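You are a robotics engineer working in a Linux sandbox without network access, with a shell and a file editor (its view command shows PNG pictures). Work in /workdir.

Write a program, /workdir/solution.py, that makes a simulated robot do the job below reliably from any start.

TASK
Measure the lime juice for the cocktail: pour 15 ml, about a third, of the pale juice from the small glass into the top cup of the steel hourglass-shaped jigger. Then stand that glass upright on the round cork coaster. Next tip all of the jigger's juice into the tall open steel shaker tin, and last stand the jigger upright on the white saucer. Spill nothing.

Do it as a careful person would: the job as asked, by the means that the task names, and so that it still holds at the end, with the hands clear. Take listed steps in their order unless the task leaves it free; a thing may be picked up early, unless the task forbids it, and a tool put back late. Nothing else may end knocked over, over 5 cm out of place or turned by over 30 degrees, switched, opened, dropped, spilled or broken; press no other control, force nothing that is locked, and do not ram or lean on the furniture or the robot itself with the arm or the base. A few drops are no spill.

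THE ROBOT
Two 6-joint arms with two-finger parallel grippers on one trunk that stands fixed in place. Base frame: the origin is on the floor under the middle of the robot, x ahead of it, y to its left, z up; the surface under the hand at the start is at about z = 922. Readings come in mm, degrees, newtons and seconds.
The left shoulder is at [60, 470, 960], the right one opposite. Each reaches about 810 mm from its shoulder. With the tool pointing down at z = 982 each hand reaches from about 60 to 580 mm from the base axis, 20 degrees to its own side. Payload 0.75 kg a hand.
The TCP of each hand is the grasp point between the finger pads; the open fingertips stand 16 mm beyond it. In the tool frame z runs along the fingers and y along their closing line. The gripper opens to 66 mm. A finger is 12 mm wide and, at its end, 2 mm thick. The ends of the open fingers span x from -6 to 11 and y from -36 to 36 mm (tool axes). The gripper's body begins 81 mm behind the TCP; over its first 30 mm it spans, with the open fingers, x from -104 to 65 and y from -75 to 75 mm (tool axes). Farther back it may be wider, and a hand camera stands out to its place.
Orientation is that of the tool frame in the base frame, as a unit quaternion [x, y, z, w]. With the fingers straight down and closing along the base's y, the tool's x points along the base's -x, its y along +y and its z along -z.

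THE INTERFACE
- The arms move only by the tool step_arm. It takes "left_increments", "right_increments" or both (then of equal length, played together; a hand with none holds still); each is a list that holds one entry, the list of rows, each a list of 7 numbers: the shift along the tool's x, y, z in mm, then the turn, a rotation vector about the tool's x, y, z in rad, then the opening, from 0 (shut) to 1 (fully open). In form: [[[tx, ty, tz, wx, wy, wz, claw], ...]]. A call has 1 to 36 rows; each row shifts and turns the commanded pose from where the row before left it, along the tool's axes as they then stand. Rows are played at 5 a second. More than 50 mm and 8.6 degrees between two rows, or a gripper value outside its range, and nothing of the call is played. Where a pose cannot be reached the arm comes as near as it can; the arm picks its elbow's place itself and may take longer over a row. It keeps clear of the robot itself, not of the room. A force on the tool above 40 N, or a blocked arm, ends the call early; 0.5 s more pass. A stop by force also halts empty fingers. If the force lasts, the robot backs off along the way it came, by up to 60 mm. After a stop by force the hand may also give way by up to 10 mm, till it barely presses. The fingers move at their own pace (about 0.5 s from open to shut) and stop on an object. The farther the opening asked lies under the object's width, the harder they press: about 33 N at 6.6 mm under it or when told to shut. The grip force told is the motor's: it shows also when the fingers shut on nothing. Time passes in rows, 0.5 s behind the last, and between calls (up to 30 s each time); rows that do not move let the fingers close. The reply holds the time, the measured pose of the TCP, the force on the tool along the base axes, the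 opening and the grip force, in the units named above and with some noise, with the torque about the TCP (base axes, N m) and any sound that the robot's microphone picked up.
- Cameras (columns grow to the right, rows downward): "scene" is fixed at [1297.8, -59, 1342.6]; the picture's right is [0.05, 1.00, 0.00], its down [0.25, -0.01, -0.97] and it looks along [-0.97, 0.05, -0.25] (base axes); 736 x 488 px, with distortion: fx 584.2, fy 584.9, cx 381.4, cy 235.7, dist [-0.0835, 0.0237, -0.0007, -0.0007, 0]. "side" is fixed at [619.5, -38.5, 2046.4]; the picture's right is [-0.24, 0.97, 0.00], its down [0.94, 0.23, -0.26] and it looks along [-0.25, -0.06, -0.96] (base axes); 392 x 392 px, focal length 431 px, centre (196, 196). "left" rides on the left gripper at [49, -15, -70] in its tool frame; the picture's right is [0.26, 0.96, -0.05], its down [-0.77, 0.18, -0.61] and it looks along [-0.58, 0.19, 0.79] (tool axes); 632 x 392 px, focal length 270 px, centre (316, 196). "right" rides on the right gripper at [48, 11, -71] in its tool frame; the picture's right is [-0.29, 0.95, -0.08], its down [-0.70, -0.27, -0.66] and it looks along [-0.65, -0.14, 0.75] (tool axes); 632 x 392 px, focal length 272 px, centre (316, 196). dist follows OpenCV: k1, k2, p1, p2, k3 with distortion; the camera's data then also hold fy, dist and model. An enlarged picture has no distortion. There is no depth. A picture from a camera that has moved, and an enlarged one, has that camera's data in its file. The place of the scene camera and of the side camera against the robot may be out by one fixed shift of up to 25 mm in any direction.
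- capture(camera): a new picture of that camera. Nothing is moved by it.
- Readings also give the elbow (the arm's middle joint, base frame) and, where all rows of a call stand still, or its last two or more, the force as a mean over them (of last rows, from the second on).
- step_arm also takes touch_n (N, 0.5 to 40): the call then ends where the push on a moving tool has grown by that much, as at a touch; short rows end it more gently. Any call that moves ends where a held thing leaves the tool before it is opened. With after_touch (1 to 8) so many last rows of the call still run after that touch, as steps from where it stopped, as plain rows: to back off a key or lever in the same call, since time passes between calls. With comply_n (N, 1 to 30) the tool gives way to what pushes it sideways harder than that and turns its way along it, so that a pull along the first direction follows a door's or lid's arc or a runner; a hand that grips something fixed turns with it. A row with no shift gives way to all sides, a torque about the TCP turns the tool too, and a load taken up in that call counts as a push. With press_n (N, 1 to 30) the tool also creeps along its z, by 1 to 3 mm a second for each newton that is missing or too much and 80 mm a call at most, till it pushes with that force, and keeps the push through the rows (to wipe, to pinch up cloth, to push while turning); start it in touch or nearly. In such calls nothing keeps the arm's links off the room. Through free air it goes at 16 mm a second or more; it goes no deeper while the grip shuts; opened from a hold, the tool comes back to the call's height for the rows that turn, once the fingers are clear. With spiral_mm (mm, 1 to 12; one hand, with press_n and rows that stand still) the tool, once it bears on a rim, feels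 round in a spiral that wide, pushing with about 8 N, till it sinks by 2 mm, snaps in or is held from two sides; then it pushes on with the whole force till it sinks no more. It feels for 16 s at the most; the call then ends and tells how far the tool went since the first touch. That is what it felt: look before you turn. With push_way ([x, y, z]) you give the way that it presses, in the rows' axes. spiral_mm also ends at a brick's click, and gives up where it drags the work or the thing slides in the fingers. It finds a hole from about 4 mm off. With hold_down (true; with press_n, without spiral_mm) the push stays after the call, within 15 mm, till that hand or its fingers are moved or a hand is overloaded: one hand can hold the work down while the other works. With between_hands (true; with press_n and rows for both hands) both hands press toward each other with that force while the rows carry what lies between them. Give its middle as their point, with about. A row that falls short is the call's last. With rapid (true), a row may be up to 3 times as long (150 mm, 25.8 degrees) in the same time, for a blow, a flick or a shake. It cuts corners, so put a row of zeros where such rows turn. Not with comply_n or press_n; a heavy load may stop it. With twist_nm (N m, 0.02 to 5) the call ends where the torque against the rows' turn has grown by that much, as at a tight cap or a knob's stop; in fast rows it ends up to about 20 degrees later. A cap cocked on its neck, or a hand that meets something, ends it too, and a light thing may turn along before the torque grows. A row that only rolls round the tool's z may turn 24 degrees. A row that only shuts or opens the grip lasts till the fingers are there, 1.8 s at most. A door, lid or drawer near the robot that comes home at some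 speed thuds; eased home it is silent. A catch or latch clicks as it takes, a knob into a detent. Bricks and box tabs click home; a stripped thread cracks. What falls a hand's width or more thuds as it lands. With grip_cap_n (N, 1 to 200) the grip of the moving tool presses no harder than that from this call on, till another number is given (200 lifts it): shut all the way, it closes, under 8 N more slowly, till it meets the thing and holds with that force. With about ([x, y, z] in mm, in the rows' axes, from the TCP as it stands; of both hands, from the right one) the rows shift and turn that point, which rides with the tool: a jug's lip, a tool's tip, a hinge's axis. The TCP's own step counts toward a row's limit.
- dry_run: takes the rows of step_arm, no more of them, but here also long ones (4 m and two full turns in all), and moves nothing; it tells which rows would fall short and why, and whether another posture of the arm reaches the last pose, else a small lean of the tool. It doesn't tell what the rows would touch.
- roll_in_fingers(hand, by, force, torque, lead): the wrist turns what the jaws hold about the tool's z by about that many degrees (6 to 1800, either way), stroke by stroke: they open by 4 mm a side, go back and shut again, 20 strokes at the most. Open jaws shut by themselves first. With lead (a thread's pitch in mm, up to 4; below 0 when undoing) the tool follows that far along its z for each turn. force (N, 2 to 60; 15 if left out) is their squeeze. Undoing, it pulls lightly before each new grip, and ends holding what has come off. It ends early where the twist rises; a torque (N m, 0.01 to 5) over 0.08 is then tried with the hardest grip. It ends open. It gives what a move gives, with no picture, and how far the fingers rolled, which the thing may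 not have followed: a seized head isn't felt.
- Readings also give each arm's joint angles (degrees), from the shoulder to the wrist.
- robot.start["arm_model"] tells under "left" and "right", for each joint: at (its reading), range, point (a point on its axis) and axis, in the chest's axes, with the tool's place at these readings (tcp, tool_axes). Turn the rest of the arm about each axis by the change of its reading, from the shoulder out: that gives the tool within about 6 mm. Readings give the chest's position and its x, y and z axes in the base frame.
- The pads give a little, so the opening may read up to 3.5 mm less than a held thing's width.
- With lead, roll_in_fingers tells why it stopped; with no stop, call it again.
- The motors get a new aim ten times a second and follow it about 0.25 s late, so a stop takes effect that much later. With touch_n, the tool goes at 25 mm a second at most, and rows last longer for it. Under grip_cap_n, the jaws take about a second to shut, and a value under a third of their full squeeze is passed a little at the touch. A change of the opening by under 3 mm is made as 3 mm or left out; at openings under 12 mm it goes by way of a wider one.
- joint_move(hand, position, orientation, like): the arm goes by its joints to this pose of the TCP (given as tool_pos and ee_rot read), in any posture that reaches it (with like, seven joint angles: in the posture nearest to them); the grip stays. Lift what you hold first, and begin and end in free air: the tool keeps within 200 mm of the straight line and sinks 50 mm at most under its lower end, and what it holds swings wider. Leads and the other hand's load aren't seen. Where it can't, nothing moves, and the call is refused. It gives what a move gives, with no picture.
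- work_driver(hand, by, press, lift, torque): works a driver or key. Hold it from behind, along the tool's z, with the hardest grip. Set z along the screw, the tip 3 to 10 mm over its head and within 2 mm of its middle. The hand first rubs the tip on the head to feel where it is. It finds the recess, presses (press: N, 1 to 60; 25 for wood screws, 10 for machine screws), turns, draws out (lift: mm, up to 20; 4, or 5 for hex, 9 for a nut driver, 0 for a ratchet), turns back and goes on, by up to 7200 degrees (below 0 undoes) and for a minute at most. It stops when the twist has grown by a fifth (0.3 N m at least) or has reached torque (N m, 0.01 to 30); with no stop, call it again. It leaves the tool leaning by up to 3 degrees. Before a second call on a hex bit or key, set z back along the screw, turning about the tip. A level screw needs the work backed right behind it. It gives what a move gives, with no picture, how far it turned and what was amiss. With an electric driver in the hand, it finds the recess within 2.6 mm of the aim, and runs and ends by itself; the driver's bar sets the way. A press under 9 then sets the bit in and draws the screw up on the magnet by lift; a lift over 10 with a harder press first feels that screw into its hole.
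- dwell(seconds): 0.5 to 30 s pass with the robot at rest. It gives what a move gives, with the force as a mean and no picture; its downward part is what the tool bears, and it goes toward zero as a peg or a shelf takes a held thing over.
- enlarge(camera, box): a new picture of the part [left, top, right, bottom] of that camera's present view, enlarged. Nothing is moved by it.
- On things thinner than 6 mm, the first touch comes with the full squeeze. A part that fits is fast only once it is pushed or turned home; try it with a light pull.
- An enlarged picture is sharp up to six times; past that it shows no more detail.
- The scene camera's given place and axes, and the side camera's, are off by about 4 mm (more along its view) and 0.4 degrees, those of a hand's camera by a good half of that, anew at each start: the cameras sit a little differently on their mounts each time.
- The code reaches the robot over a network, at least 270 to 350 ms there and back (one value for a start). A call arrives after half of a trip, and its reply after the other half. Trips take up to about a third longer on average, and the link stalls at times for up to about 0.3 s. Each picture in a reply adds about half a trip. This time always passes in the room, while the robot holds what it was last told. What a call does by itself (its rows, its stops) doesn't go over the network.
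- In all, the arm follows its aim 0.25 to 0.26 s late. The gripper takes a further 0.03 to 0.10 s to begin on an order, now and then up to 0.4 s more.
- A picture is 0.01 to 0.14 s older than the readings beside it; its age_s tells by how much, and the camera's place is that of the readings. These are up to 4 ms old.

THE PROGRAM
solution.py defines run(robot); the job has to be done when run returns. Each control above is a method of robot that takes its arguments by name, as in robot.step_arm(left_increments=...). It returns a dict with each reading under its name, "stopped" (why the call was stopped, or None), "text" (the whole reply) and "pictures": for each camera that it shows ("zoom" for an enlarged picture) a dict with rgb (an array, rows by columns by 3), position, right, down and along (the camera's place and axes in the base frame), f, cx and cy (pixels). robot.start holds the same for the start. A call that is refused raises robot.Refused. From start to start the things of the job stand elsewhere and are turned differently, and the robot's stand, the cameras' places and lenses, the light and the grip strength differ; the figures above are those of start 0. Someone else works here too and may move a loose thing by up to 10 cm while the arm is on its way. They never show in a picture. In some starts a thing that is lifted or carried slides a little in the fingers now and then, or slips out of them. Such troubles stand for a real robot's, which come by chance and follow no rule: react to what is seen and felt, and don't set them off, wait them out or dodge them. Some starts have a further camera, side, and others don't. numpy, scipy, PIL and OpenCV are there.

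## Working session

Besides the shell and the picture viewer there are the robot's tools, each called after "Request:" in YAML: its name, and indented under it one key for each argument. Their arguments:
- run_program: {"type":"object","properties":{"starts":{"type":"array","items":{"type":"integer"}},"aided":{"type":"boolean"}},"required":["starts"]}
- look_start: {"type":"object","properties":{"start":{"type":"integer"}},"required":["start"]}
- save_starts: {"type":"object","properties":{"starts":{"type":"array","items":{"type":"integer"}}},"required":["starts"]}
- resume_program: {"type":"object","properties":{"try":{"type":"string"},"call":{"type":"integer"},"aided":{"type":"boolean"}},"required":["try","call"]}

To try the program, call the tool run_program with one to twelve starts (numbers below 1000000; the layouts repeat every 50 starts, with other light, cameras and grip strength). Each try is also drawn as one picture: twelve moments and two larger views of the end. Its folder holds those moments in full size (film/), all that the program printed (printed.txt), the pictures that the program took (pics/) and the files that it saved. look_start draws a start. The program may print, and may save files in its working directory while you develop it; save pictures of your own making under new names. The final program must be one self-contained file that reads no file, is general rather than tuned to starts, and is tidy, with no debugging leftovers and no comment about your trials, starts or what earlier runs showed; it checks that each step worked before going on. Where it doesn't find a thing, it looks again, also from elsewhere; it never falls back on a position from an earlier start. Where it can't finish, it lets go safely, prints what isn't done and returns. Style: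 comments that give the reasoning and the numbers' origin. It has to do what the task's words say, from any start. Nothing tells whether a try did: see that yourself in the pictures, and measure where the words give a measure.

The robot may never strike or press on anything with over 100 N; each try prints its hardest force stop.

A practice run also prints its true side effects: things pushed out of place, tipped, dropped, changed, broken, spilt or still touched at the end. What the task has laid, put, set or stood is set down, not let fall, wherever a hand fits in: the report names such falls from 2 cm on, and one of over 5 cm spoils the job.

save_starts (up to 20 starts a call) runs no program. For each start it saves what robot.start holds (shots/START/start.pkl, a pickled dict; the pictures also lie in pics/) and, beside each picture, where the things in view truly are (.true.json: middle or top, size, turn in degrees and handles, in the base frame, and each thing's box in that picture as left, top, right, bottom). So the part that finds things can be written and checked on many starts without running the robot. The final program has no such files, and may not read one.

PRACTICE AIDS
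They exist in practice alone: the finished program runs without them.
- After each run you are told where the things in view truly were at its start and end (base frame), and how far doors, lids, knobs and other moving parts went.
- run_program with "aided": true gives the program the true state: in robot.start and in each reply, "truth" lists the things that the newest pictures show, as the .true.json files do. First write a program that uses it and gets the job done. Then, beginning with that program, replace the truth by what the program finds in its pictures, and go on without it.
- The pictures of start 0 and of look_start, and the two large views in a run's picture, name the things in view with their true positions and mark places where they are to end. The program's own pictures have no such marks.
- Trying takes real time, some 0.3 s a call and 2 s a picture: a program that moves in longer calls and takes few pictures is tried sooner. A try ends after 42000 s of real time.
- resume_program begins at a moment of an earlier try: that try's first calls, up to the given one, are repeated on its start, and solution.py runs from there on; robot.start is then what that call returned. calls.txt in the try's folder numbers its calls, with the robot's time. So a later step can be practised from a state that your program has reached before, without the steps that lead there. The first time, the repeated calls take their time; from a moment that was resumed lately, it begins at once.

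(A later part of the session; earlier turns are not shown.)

```bash
cd /workdir && cat parts/20_vision.py parts/25_survey.py
```

```text
# ---------------------------------------------------------------------------------------------
# Matching outlines to pictures
# ---------------------------------------------------------------------------------------------

def stated_camera(picture):
    axes = np.c_[picture["right"], picture["down"], picture["along"]]
    return Frame(picture["position"], Rotation.from_matrix(axes).as_matrix())


def joined(parts):
    """One picture from enlargements that run from its upper left to its lower right."""
    first, last = parts[0], parts[-1]

    def placing(part):
        k = first["f"] / part["f"]
        return np.array([[k, 0, first["cx"] - 0.5 - k * (part["cx"] - 0.5)],
                         [0, k, first["cy"] - 0.5 - k * (part["cy"] - 0.5)]])

    width, height = (int(v + 0.5) for v in placing(last) @ (*last["rgb"].shape[1::-1], 1))
    rgb = np.zeros((height, width, 3), np.uint8)
    for part in parts:
        cv2.warpAffine(part["rgb"], placing(part), (width, height), rgb, cv2.INTER_LINEAR,
                       cv2.BORDER_TRANSPARENT)
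    return dict(first, rgb=rgb)


def yellowness(rgb):
    """About 0 for grey and 0.3 for cork, in light and in shade."""
    return np.log(rgb + np.float32(20)) @ np.float32((0.3, 0.7, -1))


def edge_field(image, shown, softness):
    """The edges' directions as doubled angles, so that the sense of a contrast doesn't matter.

    Strength is taken against the neighbourhood and the grain: a faint glass rim then counts as
    much as a black bottle's side, in any light. The third layer tells what is not masked.
    """
    soft = cv2.GaussianBlur(image, (0, 0), softness)
    gx, gy = (np.atleast_3d(cv2.Scharr(soft, -1, *way)) / 32 for way in ((1, 0), (0, 1)))
    xx, yy, xy = (gx * gx).sum(2), (gy * gy).sum(2), (gx * gy).sum(2)
    energy = xx + yy
    grain = 12 * np.percentile(energy, 25) + 0.01
    scale = energy / 2 + cv2.GaussianBlur(energy, (0, 0), 2.5) + grain
    return np.dstack([xx - yy, 2 * xy, scale]) * (shown / scale)[..., None]


class View:
    """A picture without distortion, and the frame of its camera (right, down, along)."""

    def __init__(self, picture, camera):
        self.rgb, self.f, self.camera = picture["rgb"], picture["f"], camera
        self.centre = np.array([picture["cx"], picture["cy"]]) - 0.5
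        self.size = np.array(self.rgb.shape[1::-1])
        self.shown = np.ones(self.rgb.shape[:2], np.uint8)
        self.edges, self.reduced = {}, {}

    def coarse(self, point):
        """The view at about 1.2 mm a pixel near the point, which suits a search in 3 mm steps."""
        k = 2 ** (np.clip(np.round(2 * np.log2(length(point - self.camera.p) / 1.2 / self.f)),
                          -4, 0) / 2)
        if k < 1 and k not in self.reduced:
            rgb, shown = (cv2.resize(image, None, fx=k, fy=k, interpolation=cv2.INTER_AREA)
                          for image in (self.rgb, self.shown))
            cx, cy = k * (self.centre + 0.5)
            self.reduced[k] = View(dict(rgb=rgb, f=k * self.f, cx=cx, cy=cy), self.camera)
            self.reduced[k].shown = shown
        return self.reduced.get(k, self)

    def project(self, points):
        d = self.camera.local(points)
        return self.centre + self.f * d[..., :2] / np.maximum(d[..., 2:], 1)

    def mask(self, hulls=(), balls=()):
        """Blank out convex bodies, each given by its corners, and balls (x, y, z, radius)."""
        for corners in hulls:
            hull = cv2.convexHull(self.project(corners).astype(np.int32))
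            cv2.fillConvexPoly(self.shown, hull, 0)
        for ball in balls:
            depth = self.camera.local(ball[:3])[2]
            if depth > 2 * ball[3]:
                middle = tuple(int(v) for v in self.project(ball[:3]))
                cv2.circle(self.shown, middle, int(ball[3] * self.f / depth), 0, -1)

    @staticmethod
    def read(image, pixels):
        pixels = pixels.astype(np.float32)
        return cv2.remap(image, pixels[..., 0], pixels[..., 1], cv2.INTER_LINEAR)

    def field(self, by_hue, blur=0):
        if (by_hue, blur) not in self.edges:
            if blur:
                field = cv2.GaussianBlur(self.field(by_hue), (0, 0), blur)
            elif by_hue:
                field = edge_field(12 * yellowness(self.rgb), self.shown, 1.4)
            else:
                field = edge_field(np.sqrt(self.rgb + np.float32(10)), self.shown, 0.7)
            self.edges[by_hue, blur] = field
        return self.edges[by_hue, blur]

    def agreement(self, pixels, normals, by_hue=False, blur=0):
        """For rows of pixels: about 1 on an edge across the normal, and 1 where not masked."""
        cosine, sine, shown = np.moveaxis(self.read(self.field(by_hue, blur), pixels), -1, 0)
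        u, v = normals.T
        return cosine * (u * u - v * v) + sine * (2 * u * v), shown

    def normals(self, points, tangents):
        along = self.project(points + tangents / 2) - self.project(points - tangents / 2)
        return unit(along)[:, ::-1] * (1, -1)

    def trace(self, thing, others=(), step=None):
        """Points of the thing's outline that the others leave in sight, normals and weights."""
        eye = self.camera.p
        step = step or max(2.5, 5 * length(thing.p - eye) / self.f)
        points, tangents, weights = thing.outline(eye, step)
        seen = self.camera.local(points)[:, 2] > 10
        for other in others:
            if other is not thing and not other.shape.clear:
                seen &= ~other.hides(points, eye)
        points, tangents = points[seen], tangents[seen]
        foreshortening = length(np.cross(tangents, unit(points - eye)))
        return points, self.normals(points, tangents), weights[seen] * foreshortening

    def match(self, thing, others=(), shifts=ORIGIN[None], blur=0.8, step=5.0):
        """For each shift of the thing: mm of its outline that lie on edges, and mm in sight."""
        points, normals, weights = self.trace(thing, others, step)
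        if not len(points):
            return np.zeros((2, len(shifts)))
        pixels = self.project(points + shifts[:, None])
        return np.array(self.agreement(pixels, normals, thing.by_hue, blur)) @ weights * step


def coarse(views, thing):
    return [view.coarse(thing.axis_point(0.5)) for view in views]


def evidence(views, thing, others=(), shifts=ORIGIN[None], blur=0.8):
    """Above 0 where the pictures speak for the thing: clutter alone matches up to a fifth."""
    matched, in_sight = sum(view.match(thing, others, shifts, blur) for view in views)
    return matched - 0.2 * in_sight


def matched_share(views, thing, others=()):
    """The share of the outline in sight that lies on edges; None if under 60 mm are in sight."""
    matched, in_sight = sum(view.match(thing, others) for view in views)[:, 0]
    return matched / in_sight if in_sight > 60 else None


class Freedom:
    """One unknown of a fit. It shifts, turns or grows some frames; 1 is its expected size."""

    def __init__(self, frames, shift=ORIGIN, turn=ORIGIN, grow=0.0, centre=None):
        self.frames, self.shift, self.turn, self.grow = frames, shift, turn, grow
        self.pivot = ORIGIN if centre is None else frames[0].local(centre)

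    def motion(self, points):
        arm = points - self.frames[0](self.pivot)
        return self.shift + np.cross(self.turn, arm) + self.grow * arm

    def apply(self, amount):
        centre = self.frames[0](self.pivot)
        for frame in self.frames:
            frame.move(amount * self.shift, amount * self.turn, centre)
            if self.grow:
                frame.size *= 1 + amount * self.grow


def shifts_of(frames, mm, axes=AXES):
    return [Freedom(frames, shift=mm * axis) for axis in axes]


def turns_of(frames, degrees, centre=None, axes=AXES):
    return [Freedom(frames, turn=np.radians(degrees) * axis, centre=centre) for axis in axes]


def fit(views, things, freedoms, others=(), reaches=(6, 4, 2.5, 1.5, 1.2)):
    """Use the freedoms to draw the things' outlines on to the edges near them.

    Each round looks along the outlines' normals over a shorter reach (in pixels, or in half mm
    where that is more) and weighs every edge that it meets, so stray ones do little harm.
    """
    used = np.zeros(len(freedoms))
    steps = np.linspace(-3, 3, 49)
    for reach in reaches:
        rows = []
        for view in views:
            for thing in things:
                points, normals, weights = view.trace(thing, others)
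                if len(points) < 5:
                    continue
                pixels = view.project(points)
                span = reach * max(1, view.f / 2 / length(points.mean(0) - view.camera.p))
                slopes = np.zeros((len(points), len(freedoms)))
                for k, freedom in enumerate(freedoms):
                    sense = (thing in freedom.frames) - (view.camera in freedom.frames)
                    if sense:
                        moved = view.project(points + 0.01 * sense * freedom.motion(points))
                        slopes[:, k] = ((moved - pixels) * normals).sum(1) / (0.01 * span)
                found, _ = view.agreement(pixels + span * steps[:, None, None] * normals, normals,
                                          thing.by_hue)
                rows.append((slopes, np.maximum(found.T, 0) ** 3, weights))
        if not rows:
            return
        slopes, edges, weights = map(np.concatenate, zip(*rows))
        change = np.zeros(len(freedoms))
        for width in np.geomspace(1, 0.5, 10):
            pull = edges * np.exp(-0.5 * ((steps - (slopes @ change)[:, None]) / width) ** 2)
            aim, strength = pull @ steps / (pull.sum(1) + 1e-9), pull.max(1)
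            weight = 0.5 * weights * strength / (strength + 0.15) / width ** 2
            change = np.linalg.solve(slopes.T @ (slopes * weight[:, None]) + np.eye(len(change)),
                                     slopes.T @ (weight * aim) - used)
        used += change
        for freedom, amount in zip(freedoms, change):
            freedom.apply(amount)


def swing_camera(view, things, degrees, centre):
    """Turn a camera about a centre, by up to so many degrees, to where it best sees the things."""
    points, normals, weights = map(np.concatenate,
                                   zip(*(view.trace(thing, things, 12) for thing in things)))
    pixels = view.project(points)
    near = (abs(pixels - view.size / 2) < 0.6 * view.size).all(1)
    if not near.any():
        return
    points, normals, weights, pixels = points[near], normals[near], weights[near], pixels[near]
    slopes = np.array([(view.project(points - 0.001 * np.cross(axis, points - centre)) - pixels)
                       / 0.001 for axis in view.camera.R.T], np.float32)
    angles = np.radians(np.linspace(-degrees, degrees, 29))
    turns = grid(angles, angles, angles[::2]).astype(np.float32)
    blur = round(max(2.0, 0.7 * view.f * (angles[1] - angles[0])), 1)
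    pixels, normals = np.float32([pixels, normals])
    found = [view.agreement(pixels + np.tensordot(some, slopes, 1), normals, blur=blur)[0] @ weights
             for some in np.split(turns, len(angles))]
    view.camera.move(ORIGIN, view.camera.R @ turns[np.argmax(found)], centre)


# ---------------------------------------------------------------------------------------------
# Finding the things
# ---------------------------------------------------------------------------------------------

COUNTER_Z = 922.0  # as told; the survey finds the true height
# The part of the counter that an arm can get at or brush against, in squares of 60 mm.
PATCHES = grid(np.arange(270, 830, 60), np.arange(-630, 631, 60))
IN_PATCH = grid(np.arange(-30, 30, 3), np.arange(-30, 30, 3), [0])


def evidence_map(views, kind, z, patches=PATCHES, others=()):
    """Places all over the patches, and the evidence for a thing of that kind at each."""
    things = [Thing(kind, (x, y, z)) for x, y in patches]
    return (np.concatenate([thing.p + IN_PATCH for thing in things]),
            np.concatenate([evidence(views, thing, others, IN_PATCH, 1.2) for thing in things]))


def overlaps(kind, places, thing):
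    """Where a thing of that kind would stand in the given thing, by more than 5 mm."""
    a, b = SHAPES[kind], thing.shape
    z = np.linspace(0, min(a.height, b.height), 12)
    least = (np.interp(z, a.z, a.r) + np.interp(z, b.z, b.r)).max()
    return length(places - thing.p) < least - 5


def find_things(views, z):
    """The likeliest layout: the surest things are placed first and keep the others out."""
    maps = {kind: evidence_map(views, kind, z) for kind in SHAPES}
    things, missing = [], list(ON_COUNTER)
    while missing:
        kind = max(missing, key=lambda k: maps[k][1].max())
        places, found = maps[kind]
        if found.max() < 10:
            break
        missing.remove(kind)
        things.append(Thing(kind, places[found.argmax()]))
        for other, (places, found) in maps.items():
            found[overlaps(other, places, things[-1])] = -np.inf
    return things


class Doubt:
    """How far a camera's stated place may be out, and the point that it swings about."""

    def __init__(self, mm, degrees, swing, pivot=ORIGIN):
        self.mm, self.degrees, self.swing, self.pivot = mm, degrees, swing, pivot

    def freedoms(self, camera, load=None):
        frames = [camera, load] if load else [camera]
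        return shifts_of(frames, self.mm) + turns_of(frames, self.degrees, camera(self.pivot))

    def align(self, view, things):
        """Bring the view's camera into line with things whose places are taken as known."""
        stated = Frame(view.camera.p, view.camera.R)
        if self.swing:
            swing_camera(view, things, self.swing, view.camera(self.pivot))
        if self.degrees < 0.5:
            # A camera that is well aimed but out of place: make a shift of the swing.
            middle = np.mean([thing.p for thing in things], 0)
            shift = middle - stated(view.camera.local(middle))
            view.camera.p, view.camera.R = stated.p + shift, stated.R
        fit([view], things, self.freedoms(view.camera), things)


def adjust(doubts, things):
    """Fit the things' places and sizes, the counter's height and all cameras to each other."""
    freedoms = shifts_of(things, 15, [Z])
    for view, doubt in doubts.items():
        freedoms += doubt.freedoms(view.camera)
    for thing in things:
        # Glass bends the light at its edges, which would make it seem 2% larger than it is.
        grow = 0.001 if thing.shape.clear else 0.02
        freedoms += shifts_of([thing], 5, (X, Y)) + [Freedom([thing], grow=grow)]
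    fit(list(doubts), things, freedoms, things)


def find_layout(doubts):
    """The things on the counter, and how many of the job's show clearly.

    Each view is out by its doubt, so one alone gives a first guess and the others are brought into
    line with that. Other views and heights are tried till all things of the job show clearly.
    """
    views = list(doubts)
    stated = [(view.camera.p, view.camera.R) for view in views]
    layouts = [((0, 0), [], stated)]
    for z, first in [(COUNTER_Z + dz, view) for dz in (0, -20, 20) for view in views]:
        for view, place in zip(views, stated):
            view.camera.p, view.camera.R = place
        guess = find_things([first], z)[:7]
        if len(guess) < 3:
            continue
        for view in views:
            if view is not first:
                doubts[view].align(view, guess)
        adjust(doubts, guess)
        agreeing = {view: doubts[view] for view in views
                    if sum(evidence([view], thing, guess) for thing in guess) > 100}
        LOG("guess", z, views.index(first), [t.kind[:3] for t in guess], np.ravel([sum(evidence([view], thing, guess) for thing in guess) for view in views]))  #D
        if len(agreeing) < 2:
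            continue
        things = find_things(list(agreeing), guess[0].p[2])
        for view, place in zip(views, stated):
            if view not in agreeing:
                view.camera.p, view.camera.R = place
                doubts[view].align(view, things)
        adjust(doubts, things)
        clear = sum((matched_share(views, thing, things) or 0) > 0.3
                    for thing in things if thing.kind in OF_THE_JOB)
        layouts.append(((clear, sum(evidence(views, thing, things)[0] for thing in things)),
                        things, [(view.camera.p, view.camera.R) for view in views]))
        LOG("layout", layouts[-1][0])  #D
        if clear == len(OF_THE_JOB):
            break
    (clear, _), things, places = max(layouts, key=lambda layout: layout[0])
    # The first guess has passed its camera's error on to all: take out what they have in common.
    common = np.mean([p - stated_p for (p, _), (stated_p, _) in zip(places, stated)], 0)
    for view, (p, R) in zip(views, places):
        view.camera.p, view.camera.R = p - common, R
    for thing in things:
        thing.p -= common
    return things, clear
```

```bash
cd /workdir && cat parts/40_plan.py parts/42_juice.py
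```

```text
# ---------------------------------------------------------------------------------------------
# Planning
# ---------------------------------------------------------------------------------------------

# How a vessel may be held: the fingers' pitch below level, the height, and its width there. The
# glass is taken round its belly, the jigger at its waist or, to reach past things, by its rim.
Hold = namedtuple("Hold", "pitch height width")
HOLDS = {"glass": [Hold(pitch, 36, 58) for pitch in (22, 26, 30, 35, 42, 50, 60, 70, 80, 90, 105)],
         "jigger": [Hold(pitch, 74, 17) for pitch in (10, 16, 22, 28, 34, 40)]
         + [Hold(pitch, 116, 43) for pitch in (10, 18, 24, 30, 36, 42, 50)]}
# A vessel waits poised at a tilt that spills nothing, and is tipped as far as its last tilt by a
# roll of the wrist alone. At the aim tilt it runs hardest; its lip is then inset from the near rim
# of what it fills and at a height over it.
Pour = namedtuple("Pour", "poised aim last insets heights")
STAND_OFF = 85  # the open hand looks at a vessel from this far back before it closes in
SEAT = 6  # the coaster's top and the saucer's well lie this high
REST = np.array([0.0, -30, 80, 0, 110, 0])  # drawn up, behind the counter's edge
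IMPOSSIBLE = 1e4  # a strain above this is beyond some limit
RELAY = 5  # the strain that is worth setting a vessel down and taking it anew
Leg = namedtuple("Leg", "arm hold pours foot")


def strain(value, limit, easy):
    """0 where the value is easy, rising without bound toward its limit."""
    return 1 / np.clip((value - limit) / (easy - limit), 1e-9, 1) - 1


def upright(places):
    """Frames from rows of x, y, z and heading."""
    return Frame(places[..., :3], about(Z, places[..., 3]))


def raised(frame, mm):
    return Frame(frame.p + mm * Z, frame.R)


def backed(tool, mm, slope=0):
    """The tool drawn back, so many degrees more steeply than along its own axis."""
    return Frame(tool(-mm * about(Y, slope)[..., 2]), tool.R)


def lifted(tool):
    """High enough to clear the saucer's rim, and a little nearer, to spare the arm's reach."""
    return backed(raised(tool, 25), 18)


def grip_of(hold):
    """The vessel's frame in tool axes."""
    return Frame(hold.height * Z, about(Y, 90 + hold.pitch)).inverse()


def pour_of(vessel):
    """How the vessel is poured. Of its insets and heights the first is the best."""
    if vessel.kind == "jigger":  # in one brisk stream, which lands some 30 mm ahead of the lip
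        return Pour(18, 65, 104, (32, 26), (40, 50, 60, 72))
    # The glass's stream falls nearly straight, into a mouth of 44 mm. With its lip 13 mm over the
    # middle of that, its side would touch the rim.
    brim = brim_tilt(vessel.ml)
    return Pour(brim - 7, brim + 5, brim + 9, (21,), (19, 21, 23, 26, 30))


def roll_for(tool, grip, tilt):
    """How far the tool must roll for the held vessel to have that tilt, to the same side."""
    axis, up = grip.R[:, 2], tool.R[..., 2, :]
    now = wrapped(bearing(axis) - bearing(up))
    cosine = ((np.cos(np.radians(tilt)) - axis[2] * up[..., 2])
              / np.maximum(length(axis[:2]) * length(up[..., :2]), 1e-9))
    return np.sign(now) * np.degrees(np.arccos(np.clip(cosine, -1, 1))) - now


class Planner:
    """Rates and chooses the moves of one arm: as it is, or as if it had a vessel in some hold."""

    def __init__(self, counter, arm, vessel=None, hold=None):
        self.arm, self.z, self.vessel = arm, counter.z, vessel or arm.load
        self.grip, self.width = (grip_of(hold), hold.width) if hold else (arm.grip, arm.width)
        self.things = [thing for thing in counter.things if thing is not self.vessel]
        self.known = np.array([thing.p[:2] for thing in counter.things if thing.kind in OF_THE_JOB])
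        other = counter.other(arm)
        self.other = list(zip(*other.balls(other.joints, other.width)))[1::2]

    def strain(self, q, loaded, target=None):
        """How hard each posture is. The hand and its load may come close to the target."""
        span = (UPPER_ARM + FOREARM) * np.cos(np.radians(q[..., 2] - CRANK) / 2)
        total = (strain(abs(q[..., 0]), 130, 110) + strain(q[..., 1], 68, 60)
                 + strain(q[..., 1], -80, -60) + strain(q[..., 2], 165, 150)
                 + strain(span, 603, 570)  # a stretched arm sags and can't correct
                 + strain(q[..., 4], 10, 24) + strain(q[..., 4], 122, 112)  # nor a straight wrist
                 + strain(abs(q[..., 3]), 170, 150) + strain(abs(q[..., 5]), 171, 160))
        possible = total < IMPOSSIBLE
        batches = np.array_split(q[possible], possible.sum() // 1000 + 1)  # to spare memory
        total[possible] += np.hstack([self.closeness(some, loaded, target) for some in batches])
        return total

    def closeness(self, q, loaded, target):
        centres, radii = self.arm.balls(q, self.width if loaded else FULL_OPENING)
        # The target is looked at from close by, so it needs less room than the usual 40 mm.
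        room = np.where(np.arange(len(radii)) < FINGER_BALLS, 6, 25)
        if loaded:
            shape = self.vessel.shape
            z = np.linspace(18, shape.height - 18, 5)
            held = links(self.arm.shoulder, q[:, None])[2] @ self.grip
            centres = np.concatenate([centres, held(z[:, None] * Z)], 1)
            radii, room = np.r_[radii, np.interp(z, shape.z, shape.r)], np.r_[room, [6] * 5]
        heights = centres[..., 2] - radii - self.z
        # Away from the job's things the counter holds others, up to 170 mm tall, that aren't sought.
        hand = centres[:, :HAND_BALLS]
        away = length(hand[:, ::3, None, :2] - self.known).min(2).repeat(3, 1)
        heights[:, :HAND_BALLS] -= np.clip(np.minimum(away - 170, hand[..., 0] - 200), 0, 175)
        gaps = np.ones(len(q))
        for thing in self.things:
            distances = (thing.distance(centres) - radii) / (room if thing is target else 40)
            gaps = np.minimum(gaps, distances.min(1))
        for centre, radius in self.other:
            distances = length(centres[:, ::2] - centre) - radii[::2] - radius
            gaps = np.minimum(gaps, distances.min(1) / 40 - 1)
        return strain(heights.min(1), 6, 28) + 2 * strain(gaps, 0.03, 1)

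    def rate(self, paths, loaded, target=None):
        """The strain of each joint path: its worst, and no joint may jump."""
        jumps = abs(np.diff(paths, axis=-2)).max((-1, -2))
        return self.strain(paths, loaded, target).max(-1) + strain(jumps, 60, 35)

    def holding(self, frames):
        """The joint angles that put the vessel at these frames."""
        return self.arm.solve(frames @ self.grip.inverse())

    def best_stand(self, foot, base=None):
        """The least strain of taking or leaving the vessel there, and its heading and slope."""
        ways = grid(np.arange(-180, 180, 4), (0, -25, 25, 50, 70))
        heading, slope = ways.T
        tools = Frame(foot, about(Z, heading)) @ self.grip.inverse()
        steps = [backed(tools, mm, slope) for mm in np.linspace(STAND_OFF, 0, 4)]
        places = np.stack([step.p for step in steps + [raised(tools, 12), lifted(tools)]], 1)
        paths = self.arm.solve(Frame(places, tools.R[:, None]))
        # From a steep slope the hand's camera sees less of the vessel.
        strains = (self.rate(paths, False, base) + abs(paths[:, -1, 3:]).sum(1) / 1000
                   + (slope / 45) ** 2)
        return strains.min(), *ways[strains.argmin()]

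    def pour_paths(self, target, ways):
        """Joint paths from upright beside the target to poised (the 5th point) and on to the end.

        A way is the heading of the stream, the vessel's spin about its axis, inset and height.
        """
        vessel, pour = self.vessel, pour_of(self.vessel)
        heading, spin, inset, height = ways.T[..., None]
        ahead = about(Z, heading)[..., 0]
        lip = Frame(target.axis_point(1) + height[..., None] * Z
                    + (inset[..., None] - target.size * target.shape.r[-1]) * ahead,
                    about(Z, heading) @ about(Y, pour.aim))
        to_foot = -vessel.size * np.array([vessel.shape.r[-1], 0, vessel.shape.height])
        aimed = lip @ Frame(to_foot, about(Z, spin)) @ self.grip.inverse()
        tilts = np.r_[[pour.poised] * 4, np.linspace(pour.poised, pour.last, 6)]
        axes = aimed.R @ about(Z, roll_for(aimed, self.grip, tilts))
        axis = axes @ self.grip.R[:, 2]
        righting = unit(np.cross(axis, Z)) * np.arccos(np.clip(axis[..., 2:], -1, 1))
        shares = np.r_[np.linspace(1, 0, 5), [0] * 5][:, None]
        paths = self.arm.solve(Frame(aimed.p + shares * (10 * Z - 35 * ahead),
                                     turned(shares * righting) @ axes))
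        swerves = wrapped(bearing(axis[:, -1]) - bearing(axis[:, 6]))
        return paths, np.where(abs(np.degrees(length(righting)) - tilts).max(1) < 1, swerves, 180)

    def best_pour(self, target):
        """The least strain of tipping the vessel into the target, and the way to do it."""
        pour = pour_of(self.vessel)
        spins = np.outer((1, -1), np.arange(40, 101, 10)).ravel()
        ways = grid(np.arange(-180, 180, 10), spins, pour.insets, pour.heights)
        paths, swerves = self.pour_paths(target, ways)
        # A stream that swerves or falls far may miss a narrow mouth, and it must miss the fingers.
        worse = ways[:, 3] - pour.heights[0] + pour.insets[0] - ways[:, 2]
        strains = (swerves ** 2 + 120 * worse) / target.shape.radius ** 2
        shape, fingers = self.vessel.shape, hand_balls(self.width, 0)[:FINGER_BALLS]
        lips = self.grip(about(Z, -ways[:, 1:2]) @ (shape.r[-1], 0, shape.height))
        strains += strain((length(lips - fingers[:, :3]) - fingers[:, 3]).min(1), 3, 26)
        strains[strains > 8] = np.inf
        strains[strains <= 8] += self.rate(paths[strains <= 8], True, target)
        return strains.min(), ways[strains.argmin()]

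    def route(self, start, goal, posture, low, high):
        """An easy joint path between two points of any space that posture turns into joints.

        It leads through points that are scattered from low to high around the straight way.
        """
        random, loaded = np.random.default_rng(0), self.vessel is not None
        found = []
        for count in (80, 300, 900):
            nodes = start + random.random((count, 1)) * (goal - start)
            nodes += random.uniform(low, high, nodes.shape) * random.random((count, 1)) ** 0.5
            nodes = np.vstack([start, goal, nodes[self.strain(posture(nodes), loaded) < 6]])
            spans = length((nodes[:, None] - nodes) / np.subtract(high, low))
            linked = spans <= np.sort(spans)[:, :12].max(1)
            linked[:2] = True
            a, b = np.nonzero(np.triu(linked | linked.T, 1))
            paths = posture(np.linspace(nodes[a], nodes[b], 18, axis=1))
            strains = (self.strain(paths[:, 1:], loaded).mean(1)
                       + strain(abs(np.diff(paths, axis=1)).max((1, 2)), 50, 25))
            costs = np.zeros_like(spans)
            costs[a, b] = np.where(strains < IMPOSSIBLE, 0.1 + spans[a, b] * (1 + 3 * strains), 0)
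            total, towards = dijkstra(costs, False, 1, True)
            if np.isfinite(total[0]):
                stops = [0]
                while stops[-1] != 1:
                    stops.append(towards[stops[-1]])
                path = posture(np.vstack([np.linspace(nodes[i], nodes[j], 50)
                                          for i, j in zip(stops, stops[1:])]))
                strains = self.strain(path[2:], loaded)
                found.append((strains.max(), path))
                if strains.max() < 1 + strains[[0, -1]].max():
                    break
        worst, path = min(found, key=lambda pair: pair[0], default=(np.inf, None))
        LOG("route", self.arm.side, count, worst)  #D
        if worst > IMPOSSIBLE:
            raise BadHold(f"the {self.arm.side} arm has no free way")
        return path

    def viewpoints(self, point, distances, elevations, blockers=()):
        """Postures in which the hand camera looks at the point, the easiest first.

        blockers: centres and radii of balls that it has to see past, besides the things.
        """
        distance, elevation, heading, roll = grid(distances, elevations, np.arange(-180, 180, 15),
                                                  np.arange(-180, 180, 30)).T
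        sight = about(Z, heading) @ about(Y, 90 + elevation) @ about(Z, roll)
        # The fingers fill the picture's lower part, so it looks 12 degrees over its own axis.
        cameras = Frame(point - distance[:, None] * sight[..., 2], sight @ about(X, -12))
        q = self.arm.solve(cameras @ self.arm.mount.inverse())
        strains = self.strain(q, False) + distance / 150 + abs(elevation - elevations[0]) / 30
        strains += abs(q - self.arm.joints).sum(1) / 1000
        q, strains, eyes = (v[strains < IMPOSSIBLE] for v in (q, strains, cameras.p))
        if not len(q):
            raise Trouble(f"the {self.arm.side} hand finds no place to look from")
        line = np.linspace(point, eyes, 16, axis=1)[:, 2:]
        gaps = [thing.distance(line) for thing in self.things if thing.distance(point) > 40]
        gaps += [length(line - centre) - radius for centre, radius in zip(*blockers)]
        return q[np.argsort(strains + np.minimum(strain(np.min(gaps, (0, 2)), 0, 25), 10))]


def free_spots(counter, vessel, origin):
    """Free places for the vessel: where it stood, and between things, so surely on the counter."""
    feet = [thing.p for thing in counter.standing
            if thing.kind in OF_THE_JOB + ("shaker lid", "liqueur bottle")]
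    feet = np.array([(x, y, counter.z) for x, y, _ in [origin] + feet])
    spots = []
    for spot in np.linspace(feet[:, None], feet, 7).reshape(-1, 3):
        if (all(length(spot - thing.p) > thing.shape.radius + vessel.shape.radius + 15
                for thing in counter.standing if thing is not vessel)
                and all(length(spot - other) > 35 for other in spots)):
            spots.append(spot)
    return spots


def next_leg(counter, vessel, target, base):
    """The first leg of the easiest way to pour into the target, if any, and end on the base.

    Where no one hold serves for all of it, the vessel is set down on the counter in between.
    """
    holders = [(arm, hold) for arm in counter.arms.values() for hold in HOLDS[vessel.kind]]
    planners = [Planner(counter, arm, vessel, hold) for arm, hold in holders]
    firm = np.array([hold.height < 100 for _, hold in holders])  # a full cup can't be held so
    pours = np.array([planner.best_pour(target)[0] if target and is_firm else np.inf
                      for planner, is_firm in zip(planners, firm)])
    ends = [vessel.p, base.p + SEAT * Z]
    for feet in (ends, ends + free_spots(counter, vessel, vessel.p)):
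        stands = np.array([[planner.best_stand(foot, base)[0] for foot in feet]
                           for planner in planners]) + ~firm[:, None]
        plain = stands[:, :, None] + stands[:, None]  # by holder, from foot and to foot
        main = plain + pours[:, None, None] if target else plain
        extra = (plain.min(0) + RELAY) * (1 - np.eye(len(feet)))
        totals = extra[0, :, None] + main.min(0) + extra[:, 1]
        if totals.min() < RELAY:
            break
    if totals.min() > IMPOSSIBLE:
        raise Trouble(f"no arm has room to handle the {vessel.kind}")
    i, j = np.unravel_index(totals.argmin(), totals.shape)
    k, foot = (plain[:, 0, i].argmin(), feet[i]) if i else (main[:, 0, j].argmin(), feet[j])
    LOG("leg", vessel.kind, totals.min(), (int(i), int(j)), holders[k][0].side, holders[k][1], "take", stands[k, 0], "pour", pours[k], "put", stands[k, i or j], foot)  #D
    return Leg(*holders[k], pours=bool(target) and not i, foot=None if foot is ends[1] else foot)
# ---------------------------------------------------------------------------------------------
# The juice
# ---------------------------------------------------------------------------------------------

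MEASURE = 15.0
FIRST_POUR = 11.0  # it may be out by 4 ml, as 1.5 degrees of tilt make that much
SHORTFALL = 1.0  # less than this is not topped up: no spurt is that small
FLOW = 7.0  # ml a second: a trickle sprays off the lip, and a gush clings to the glass's side
ML_PER_DEGREE = 2.3  # what a degree more of tilt adds to the first pour, by dose_tilts's law
# The heights of the lines engraved in the jigger's top cup and of its brim, and what they hold.
JIGGER_LINES = np.array([(77, 0), (93.2, 5), (98.1, 7.5), (107.7, 15), (114.9, 22.5), (121, 30)]).T


def read_level(views, glass, things):
    """Set the standing glass's level to the height at which a ring clearly lies best on edges."""
    before, levels, found = glass.level, np.arange(12, 55, 0.2), []
    for glass.level in levels:
        found.append(evidence(views, glass, things)[0])
    glass.level = levels[np.argmax(found)] if max(found) > np.median(found) + 40 else before
    LOG("glass level", glass.level, "peak", max(found) - np.median(found))  #D


def glass_slices():
    """Heights and radii of thin slices of the glass's hollow, and the ml in each per mm²."""
    z = np.linspace(*HOLLOWS["glass"][0, [0, -1]], 400)
    return z, np.interp(z, *HOLLOWS["glass"]), (z[1] - z[0]) / 1000


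def volume_at(level):
    """The ml in the glass at a level as read.

    The juice's rounded edge reads up to 1.5 mm off with the light, so only what lies farther than
    that from the usual level is believed.
    """
    z, r, scale = glass_slices()
    level -= np.clip(level - USUAL_LEVEL, -1.5, 1.5)
    return np.interp(level, z, np.cumsum(np.pi * r ** 2) * scale)


def brim_tilt(volume):
    """The tilt at which that much juice begins to run: 1.2 degrees before it is up to the lip."""
    z, r, scale = glass_slices()
    tilts = np.arange(89, 20, -1)
    # The level plane through the lip cuts each slice at this share of its radius.
    cut = np.clip((r[-1] - (z[-1] - z) / np.tan(np.radians(tilts))[:, None]) / r, -1, 1)
    held = (r ** 2 * (np.arccos(cut) - cut * np.sqrt(1 - cut ** 2))).sum(1) * scale
    return np.interp(volume, held, tilts) - 1.2


def dose_tilts(volume, wanted):
    """The tilts, one for each row, that pour the wanted ml of that volume in an even stream.

    As over a round weir, the flow grows with the square of what stands above the lip: it was
    measured as 0.08 ml a second per ml².
    """
    rows = max(2, round(5 * wanted / FLOW) - 1)
    above = np.sqrt(5 * wanted / (rows + 1) / 0.08)  # tipping in and out adds a row's worth
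    steady = brim_tilt(volume - above - wanted * (np.arange(rows) + 1) / (rows + 1))
    return np.r_[steady[0] - (7, 5.5, 4, 2.6, 1.2), steady, steady[-1] - (1.5, 3, 5, 7, 9)]


def colour_steps(view, jigger, things, z):
    """At each height, how much yellower the jigger's far wall is 1 mm lower than 1 mm higher."""
    eye = jigger.local(view.camera.p) / jigger.size
    across = about(Z, bearing(-eye) + np.arange(-60, 61, 2))[:, :, 0]
    z = np.r_[z - 1, z + 1][:, None, None]
    wall = np.interp(z, *HOLLOWS["jigger"]) * across + z * Z
    at_rim = wall + (eye - wall) * (jigger.shape.height - z) / (eye[2] - z)
    points = jigger(wall * jigger.size)
    pixels = view.project(points)
    seen = (length(at_rim[..., :2]) < 20.8) & (view.read(view.shown, pixels) > 0)
    for thing in things:
        if thing is not jigger:
            seen &= ~thing.hides(points.reshape(-1, 3), view.camera.p, 2).reshape(seen.shape)
    under, over = np.split(np.ma.array(yellowness(view.read(view.rgb, pixels)), mask=~seen), 2)
    return np.ma.masked_where((under - over).count(1) < 12, np.ma.median(under - over, 1))


def read_jigger(views, jigger, things):
    """The ml in the jigger, by where steel meets yellow on its far wall.

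    The juice makes a step of 0.1 to 0.25 there, and things mirrored in the steel up to 0.05. If
    it lies lower than the views reach, the guess is high, so that topping up can't overfill.
    """
    z = np.arange(88, 120, 0.2)
    volumes = np.interp(z, *JIGGER_LINES) * jigger.size ** 3
    steps = np.ma.mean(np.ma.stack([colour_steps(view, jigger, things, z) for view in views]), 0)
    least = volumes[~np.ma.getmaskarray(steps)].min(initial=np.inf)
    steps = np.convolve(steps.filled(0), np.ones(9) / 9, "same")
    LOG("  jigger step", steps.max(), volumes[steps.argmax()], "seen from", least)  #D
    if steps.max() > 0.07:
        return volumes[steps.argmax()]
    if least > MEASURE - 2:
        raise Trouble("no camera sees deep enough into the jigger")
    return least - 0.5
```

```bash
cd /workdir && cat parts/45_counter.py; cat noside.py sm.sh; ls; ls runs* | tail -20
```

```text
# ---------------------------------------------------------------------------------------------
# Keeping track of the counter
# ---------------------------------------------------------------------------------------------

# From these postures the left hand, high above all bottles, overlooks the counter.
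OVERVIEWS = np.array([(-22, 0, 46, 0, 85, -165), (-40, 10, 36, 0, 75, -165),
                      (-58, 10, 36, 0, 80, -165)], float)
MIRRORED = (-1, 1, 1, -1, 1, -1)  # turns the one arm's posture into the other's
FIXED_CAMERA = Doubt(15, 0.4, 2.5)  # as told: up to 25 mm and about 0.4 degrees
# Corners of a finger, outward from its pad, with some room for the camera's mounting.
FINGER = np.array([(x, y, z) for z, xs, ys in [(18, (-6, 11), (-1, 5)), (-52, (-30, 30), (4, 29))]
                   for x in xs for y in ys], float)


class Counter:
    """What is known of the things on the counter, and the cameras that tell it."""

    def __init__(self, robot):
        self.robot, self.pictures = robot, robot.start["pictures"]
        self.arms = {side: Arm(robot, side) for side in ("left", "right")}
        self.fixed = {name: stated_camera(self.pictures[name])
                      for name in ("side", "scene") if name in self.pictures}
        self.things, self.z = [], COUNTER_Z
        for side, arm in self.arms.items():
            # The open fingers in its picture tell where the camera truly sits on the hand.
            fit([View(self.pictures[side], arm.mount)], [OpenFingers()],
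                shifts_of([arm.mount], 2.5), reaches=(8, 6, 4, 3, 2))

    def __getitem__(self, kind):
        return next(thing for thing in self.things if thing.kind == kind)

    @property
    def standing(self):
        held = [arm.load for arm in self.arms.values()]
        return [thing for thing in self.things if thing not in held]

    def other(self, arm):
        return self.arms["right" if arm.side == "left" else "left"]

    def view(self, name, subjects=(), tiles=1):
        """A new view, enlarged on the subjects, each a middle and a radius; None if out of sight.

        With tiles it is joined from that many enlargements each way, for more detail.
        """
        arm, stated = self.arms.get(name), self.pictures[name]
        camera = arm.tool @ arm.mount if arm else self.fixed[name]
        low, high = np.zeros(2), np.array(stated["rgb"].shape[1::-1])
        if subjects:
            local = camera.local(np.array([middle for middle, _ in subjects]))
            scale = stated["f"] / np.maximum(local[:, 2:], 1)
            pixels = local[:, :2] * scale + (stated["cx"], stated["cy"])
            radii = scale * [[radius] for _, radius in subjects]
            low, high = np.clip([(pixels - radii).min(0), (pixels + radii).max(0)], low, high)
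        if min(high - low) < 16:
            return None
        corners = low + grid(range(tiles), range(tiles)) * (high - low) / tiles
        boxes = np.clip([corners - 3, corners + (high - low) / tiles + 3], low, high)
        parts = [self.robot.enlarge(camera=name, box=box)["pictures"]["zoom"]
                 for box in np.hstack(boxes).astype(int).tolist()]
        view = View(joined(parts), camera)
        for some in self.arms.values():
            if some is arm:
                finger = FINGER + Y * arm.width / 2
                view.mask(hulls=[arm.tool(finger * (1, side, 1)) for side in (1, -1)])
            else:
                view.mask(balls=np.column_stack(some.balls(some.joints, some.width)))
        return view

    def doubt(self, arm):
        """A hand camera swings about the wrist: by up to 6 degrees till the arm is calibrated."""
        wrist = arm.mount.local(-HAND * Z)
        if arm.load:  # that hides too much for the picture to know better than the joints
            return Doubt(4, 0.1, 0, wrist)
        return Doubt(4, 0.8, 0, wrist) if arm.sightings else Doubt(15, 4, 8, wrist)

    def calibrate(self, arm, readings, view):
        depths = [view.camera.local(thing.axis_point(0.5))[2] for thing in self.standing
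                  if (matched_share([view], thing, self.things) or 0) > 0.25]
        if depths:
            arm.calibrate(readings, view.camera, min(depths))

    def survey(self):
        """Find all things and the counter's height, and bring the cameras into line."""
        for arm in self.arms.values():
            arm.follow([REST], TRAVELLING)
        hand_views = {}
        # The right hand looks too if some thing of the job doesn't show clearly without it.
        for arm, postures in zip(self.arms.values(), (OVERVIEWS, OVERVIEWS * MIRRORED)):
            for posture in postures:
                arm.follow(np.linspace(arm.joints, posture, 20), TRAVELLING)
                hand_views[self.view(arm.side)] = arm, arm.readings
            arm.follow(np.vstack([np.linspace(arm.joints, postures[0], 20),
                                  np.linspace(postures[0], REST, 20)]), TRAVELLING)
            doubts = {self.view(name, tiles=3 if name == "side" else 2): FIXED_CAMERA
                      for name in self.fixed}
            doubts.update({view: self.doubt(some) for view, (some, _) in hand_views.items()})
            self.things, clear = find_layout(doubts)
            if clear == len(OF_THE_JOB):
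                break
        for kind in set(OF_THE_JOB) - {thing.kind for thing in self.things}:
            raise Trouble(f"the {kind} could not be found")
        self.z, glass = self.things[0].p[2], self["glass"]
        read_level(list(doubts), glass, self.things)
        glass.ml = volume_at(glass.level)
        for view, (arm, readings) in hand_views.items():
            self.calibrate(arm, readings, view)
        for t in self.things: LOG(t.kind, t.p, t.size, matched_share(list(doubts), t, self.things))  #D
        for v in doubts: SHOW("survey", v, self.things)  #D

    def track(self, views, thing):
        """Seek a thing that doesn't show where it was. True if it clearly stands elsewhere."""
        views = coarse(views, thing)
        others = [other for other in self.things if other is not thing]
        if (matched_share(views, thing, others) or 1) > 0.27:
            return False
        steps = np.arange(-120, 121, 60)  # it may have been moved by 100 mm
        places, found = evidence_map(views, thing.kind, thing.p[2],
                                     thing.p[:2] + grid(steps, steps), others)
        for other in self.standing:
            if other is not thing and abs(other.p[2] - thing.p[2]) < SEAT / 2:
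                found[overlaps(thing.kind, places, other)] = -np.inf
        moved = found.max() > 30 + 2 * max(evidence(views, thing, others, blur=1.2)[0], 0)
        LOG("  track", thing.kind, matched_share(views, thing, others), "found", found.max(), places[found.argmax()] - thing.p, "MOVED" if moved else "")  #D
        if moved:
            thing.p = places[found.argmax()]
        return moved

    def track_load(self, arm, views):
        """Find the load in the views, the first its hand's. True if it has moved in the fingers.

        The pads let it slide along them and swing about their closing line.
        """
        load, tool = arm.load, views[0].camera @ arm.mount.inverse()
        slides = grid(np.arange(-20, 21, 2), [0], np.arange(-14, 15, 2)) @ tool.R.T
        swings = np.arange(-24, 25, 3)

        def moved(slide, swing):
            trial = copy(load)
            trial.move(slide, np.radians(swing) * tool.R[:, 1], tool.p)
            return trial

        def refined(i, j):
            trial = moved(slides[j], swings[i])
            freedoms = shifts_of([trial], 0.5)
            if swings[i]:
                freedoms += turns_of([trial], 1, tool.p, [tool.R[:, 1]])
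            fit(views, [trial], freedoms, self.standing, (2, 1.5, 1, 0.7))
            return evidence(views, trial, self.standing)[0] + found[i, j], trial

        # A small move is likelier, and stray edges in the glass can speak for a swing by up to 30.
        costs = length(slides) + (30 * load.shape.clear * (swings != 0) + abs(swings))[:, None]
        found = [evidence(coarse(views, load), moved(ORIGIN, swing), self.standing, slides, 1.2)
                 for swing in swings] - costs
        picks = np.unravel_index([costs.argmin(), *np.argsort(-found, None)[:7]], costs.shape)
        _, best = max(map(refined, *picks), key=lambda pair: pair[0])
        slid = length(best.p - load.p) + length(best.axis_point(1) - load.axis_point(1)) > 3
        LOG("  load", len(views), (best(load.local(tool.p)) - tool.p) @ tool.R, np.degrees(rotation_vector(best.R @ load.R.T) @ tool.R[:, 1]), "SLID" if slid else "")  #D
        load.place(best)
        arm.grip = tool.inverse() @ load
        return slid

    def align(self, arm, view, others):
        """Shift a hand's camera to where it best sees the things and the others see its load."""
        view.camera.place(arm.tool @ arm.mount)
        if not arm.sightings:
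            return self.doubt(arm).align(view, self.standing)
        arm.carry_along()
        shifts = grid(*[np.arange(-18, 19, 3)] * 3)
        found = sum(evidence(coarse([view], thing), thing, self.things, -shifts, 1.2)
                    for thing in self.standing) - 0.15 * length(shifts) ** 2
        if arm.load and others:
            found += evidence(coarse(others, arm.load), arm.load, self.things, shifts, 1.2)
        freedoms = self.doubt(arm).freedoms(view.camera, arm.load)
        Freedom(freedoms[0].frames, shifts[found.argmax()]).apply(1)
        fit([view] + others, self.things, freedoms, self.things, (8, 5, 3))

    def look(self, arms=(), subject=None, close=False):
        """Bring all up to date by these hands' cameras and the fixed ones, and give the views."""
        framed = [subject] if close else self.things
        around = [(thing.axis_point(0.7), 140) for thing in framed]
        hands = {arm: self.view(arm.side) for arm in arms}
        views = [self.view(name, around) for name in self.fixed]
        views = [view for view in views if view] + list(hands.values())
        for _ in range(2):
            changes = []
            for arm, view in hands.items():
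                others = [other for other in views if other is not view]
                self.align(arm, view, others)
                if arm.load:
                    changes.append(self.track_load(arm, [view] + others))
            changes += [self.track(views, thing) for thing in self.standing if thing in framed]
            if not any(changes):
                break
        freedoms = [f for thing in self.standing if thing in framed
                    for f in shifts_of([thing], 2, (X, Y))]
        for arm, view in hands.items():
            freedoms += self.doubt(arm).freedoms(view.camera, arm.load)
        fit(views, self.things, freedoms, self.things)
        for arm, view in hands.items():
            was, subject = arm.tool, subject or arm.load  #D
            arm.calibrate(arm.readings, view.camera, length((arm.load or subject).p - view.camera.p))
            LOG("look", arm.side, subject.kind, "tool", arm.tool.p - was.p, np.degrees(rotation_vector(arm.tool.R @ was.R.T)), "shares", np.array([matched_share([v.coarse(subject.p)], subject, self.things) or -1 for v in views]))  #D
            arm.carry_along()
            if arm.load: LOG("  grip", arm.grip.inverse().p, np.degrees(np.arcsin(arm.grip.R[1:, 2])), "tilt", arm.load.tilt, np.array([matched_share([v.coarse(arm.load.p)], arm.load, self.things) or -1 for v in views]))  #D
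        TRUTH(self, [SHOW("look", v, self.things) for v in views][0])  #D
        return views

    def shows(self, views, thing):
        """Whether the views show the thing where it is thought to be."""
        return evidence(coarse(views, thing), thing, self.things)[0] > 10
_run = run
def run(robot):
    robot.start["pictures"].pop("side", None)
    _run(robot)
for d in runs/$1*; do echo -n "== ${d#runs/} "; grep -E "${2:-leg|dose|POURED|TROUBLE|STOP|MOVED|lowered}" $d/log.txt | grep -v "bottle cap" | sed 's/  */ /g; s/^\[[0-9]*\] //; s/Hold(pitch=//; s/height=//; s/, width=[0-9]*)//; s/ take .*//; s/ of .* err/ e/' | cut -c1-150 | tr '\n' '|'; echo; done
blob.py
build.py
dev.py
e1.py
e2.py
e3.py
e4.py
ed.py
gz.sh
log.txt
mkexp.py
mkexp2.py
mkexp3.py
mkexp4.py
mont.py
noside.py
o1
o2
parts
pics
plan_all.sh
raw.py
runs
shots
sm.sh
sol_037.py
solution.py
src
start0
t1.py
t10.py
t11.py
t12.py
t13.py
t14.py
t15.py
t16.py
t17.py
t18.py
t19.py
t2.py
t20.py
t21.py
t22.py
t23.py
t24.py
t25.py
t26.py
t27.py
t28.py
t29.py
t3.py
t30.py
t31.py
t32.py
t33.py
t34.py
t35.py
t4.py
t5.py
t6.py
t7.py
t8.py
t9.py
tab.py
tab2.py
util.py
wet.py
x1.py
034_start57
035_start58
035_start59
035_start60
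035_start61
035_start62
035_start63
035_start64
035_start65
036_start52
036_start60
036_start63
036_start64
037_start58
037_start62
037_start66
037_start67
037_start69
037_start70
038_start67
```

```bash
cd /workdir && grep -n "stopped\|force\|Force" runs/037_start58/moves.txt | cut -c1-330 | head -12; grep -n "force" runs/037_start67/moves.txt | cut -c1-330; cat runs/037_start58/printed.txt | cut -c1-220; cat x1.py; cat runs/038_start67/printed.txt | cut -c1-200 | head -40
```

```text
98:t501 l n4 tcp [ 643.7   26.  1020.6] q [-37.  48.  41.   2.  33.  -5.] lag [-0.2  1.8  0.4  0.2  0.5  0.2] F [-21.2, 17.0, -7.6] w 19.6 29.4 stopped in row 4 (left hand): the force on the tool passed its limit at 40 N (the readings are from after the stop); the commanded pose is now the measured one 
104:t517 l n4 tcp [ 644.8   26.7 1020.4] q [-37.  48.  40.   2.  33.  -5.] lag [-0.2  2.4  0.2  0.4  0.4  0. ] F [-22.3, 17.7, -8.0] w 19.6 29.8 stopped in row 4 (left hand): the force on the tool passed its limit at 40 N (the readings are from after the stop); the commanded pose is now the measured one 
111:t535 l n4 tcp [ 645.3   28.4 1019.4] q [-37.  48.  41.   2.  32.  -5.] lag [-0.2  3.  -0.1  0.5  0.3 -0.2] F [-23.4, 18.9, -7.1] w 19.6 29.8 stopped in row 4 (left hand): the force on the tool passed its limit at 40 N (the readings are from after the stop); the commanded pose is now the measured one 
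116:t549 l n5 tcp [ 644.9   26.  1015.4] q [-37.  48.  40.   2.  33.  -5.] lag [-0.2  3.5 -0.5  0.5  0.4 -0.2] F [-17.4, 14.7, -7.1] w 19.6 29.5 stopped in row 5 (left hand): the force on the tool passed its limit at 40 N (the readings are from after the stop); the commanded pose is now the measured one 
118:t552 l n9 tcp [ 643.3   27.1 1022.4] q [-37.  48.  40.   2.  34.  -5.] lag [-0.2  3.5 -0.5  0.5  0.4 -0.2] F [-24.4, 19.6, -7.0] w 19.6 29.8 stopped in row 4 (left hand): the force on the tool passed its limit at 40 N (the readings are from after the stop); the commanded pose is now the measured one 
139:t594 l n16 tcp [ 642.8   21.8 1013.1] q [-38.  49.  38.   3.  35.  -5.] lag [-0.2  3.8  0.   0.5 -0.4 -0.2] F [-26.7, 20.7, -6.1] w 66.1 0.0 stopped in row 3 (left hand): the force on the tool passed its limit at 40 N (the readings are from after the stop); the commanded pose is now the measured one 
68:t328 r n4 tcp [ 585.7    9.3 1014.8] q [ 50.  51.  37. -45.  45.  50.] lag [ 0.   2.4 -0.4  0.3  0.6 -0.4] F [-14.3, -17.8, -5.2] w 16.6 33.6 stopped in row 4 (right hand): the force on the tool passed its limit at 40 N (the readings are from after the stop); the commanded pose is now the measured one 
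Trying again: the jigger is not to be seen.
Trying again: the jigger is not to be seen.
Trying again: the jigger is not to be seen.
Trying again: the left arm was stopped: stopped in row 4 (left hand): the force on the tool passed its limit at 40 N (the readings are from after the stop); the commanded pose is now the measured one.
Trying again: the left arm was stopped: stopped in row 4 (left hand): the force on the tool passed its limit at 40 N (the readings are from after the stop); the commanded pose is now the measured one.
Trying again: the left arm was stopped: stopped in row 4 (left hand): the force on the tool passed its limit at 40 N (the readings are from after the stop); the commanded pose is now the measured one.
Trying again: the left arm was stopped: stopped in row 5 (left hand): the force on the tool passed its limit at 40 N (the readings are from after the stop); the commanded pose is now the measured one.
Trying again: the left arm was stopped: stopped in row 4 (left hand): the force on the tool passed its limit at 40 N (the readings are from after the stop); the commanded pose is now the measured one.
Giving up: the left arm was stopped: stopped in row 3 (left hand): the force on the tool passed its limit at 40 N (the readings are from after the stop); the commanded pose is now the measured one.
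Done, with 14.6 ml.
def run(robot):
    print(robot.start["text"][:900])
    robot.start["pictures"]=robot.capture(camera="right")["pictures"]
    a=Arm(robot,"right"); a.command=a.readings; a.opening=0
    def go(d,n):
        try: a.play(np.vstack([np.linspace(a.command,a.command+d,n+1)[1:]]+[a.command+d]))
        except Trouble: a.command=a.readings
    go(np.zeros(6),2)
    for d,n in [((0,-7,0,0,0,0),5),((0,5,0,0,0,0),5),((0,-30,0,0,0,0),10),((0,8,8,8,8,8),5),((0,-8,-8,-8,-8,-8),5),((0,-48,43,45,45,-50),25),((-50,0,0,0,0,0),15),((8,8,8,8,8,8),8),((-8,-8,-8,-8,-8,-8),8)]: go(np.array(d,float),n)
time: 328.0
left_tool_pos: [257.4, 475.3, 1255.1]
left_ee_rot: [-0.02, 0.983, 0.008, 0.18]
left_contact_force: [0.6, 2.2, 1.4]
left_wrist_torque: [-0.08, -0.1, -0.15]
left_width: 65.9
left_grip_force: 0.1
left_joint angles: [-0.3, -30.8, 0.0, 80.5, -1.2, 109.5, 1.4]
left_elbow: [-42.2, 469.0, 1248.0]
right_tool_pos: [592.9, 15.0, 1012.5]
right_ee_rot: [-0.142, 0.85, 0.05, 0.505]
right_contact_force: [-14.7, -17.0, -5.2]
right_wrist_torque: [0.22, -0.24, 0.23]
right_width: 16.6
right_grip_force: 32.6
right_joint angles: [50.4, 51.1, 0.0, 37.4, -45.1, 45.4, 50.3]
right_elbow: [233.0, -261.1, 1102.0]
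right joints allow a turn about the tool's z of: [120.0, -220.0]
chest position: [-0.2, -0.1, 959.8]
chest axes: [[1.0, 0.0, 0.0], [0.0, 1.0, 0.0], [0.0, 0.0, 1.0]]
stops so far: 1, the hardest at 40 N
stopped in row 4 (right hand): the force on the tool passed its limit at 40 N (the readings a
```

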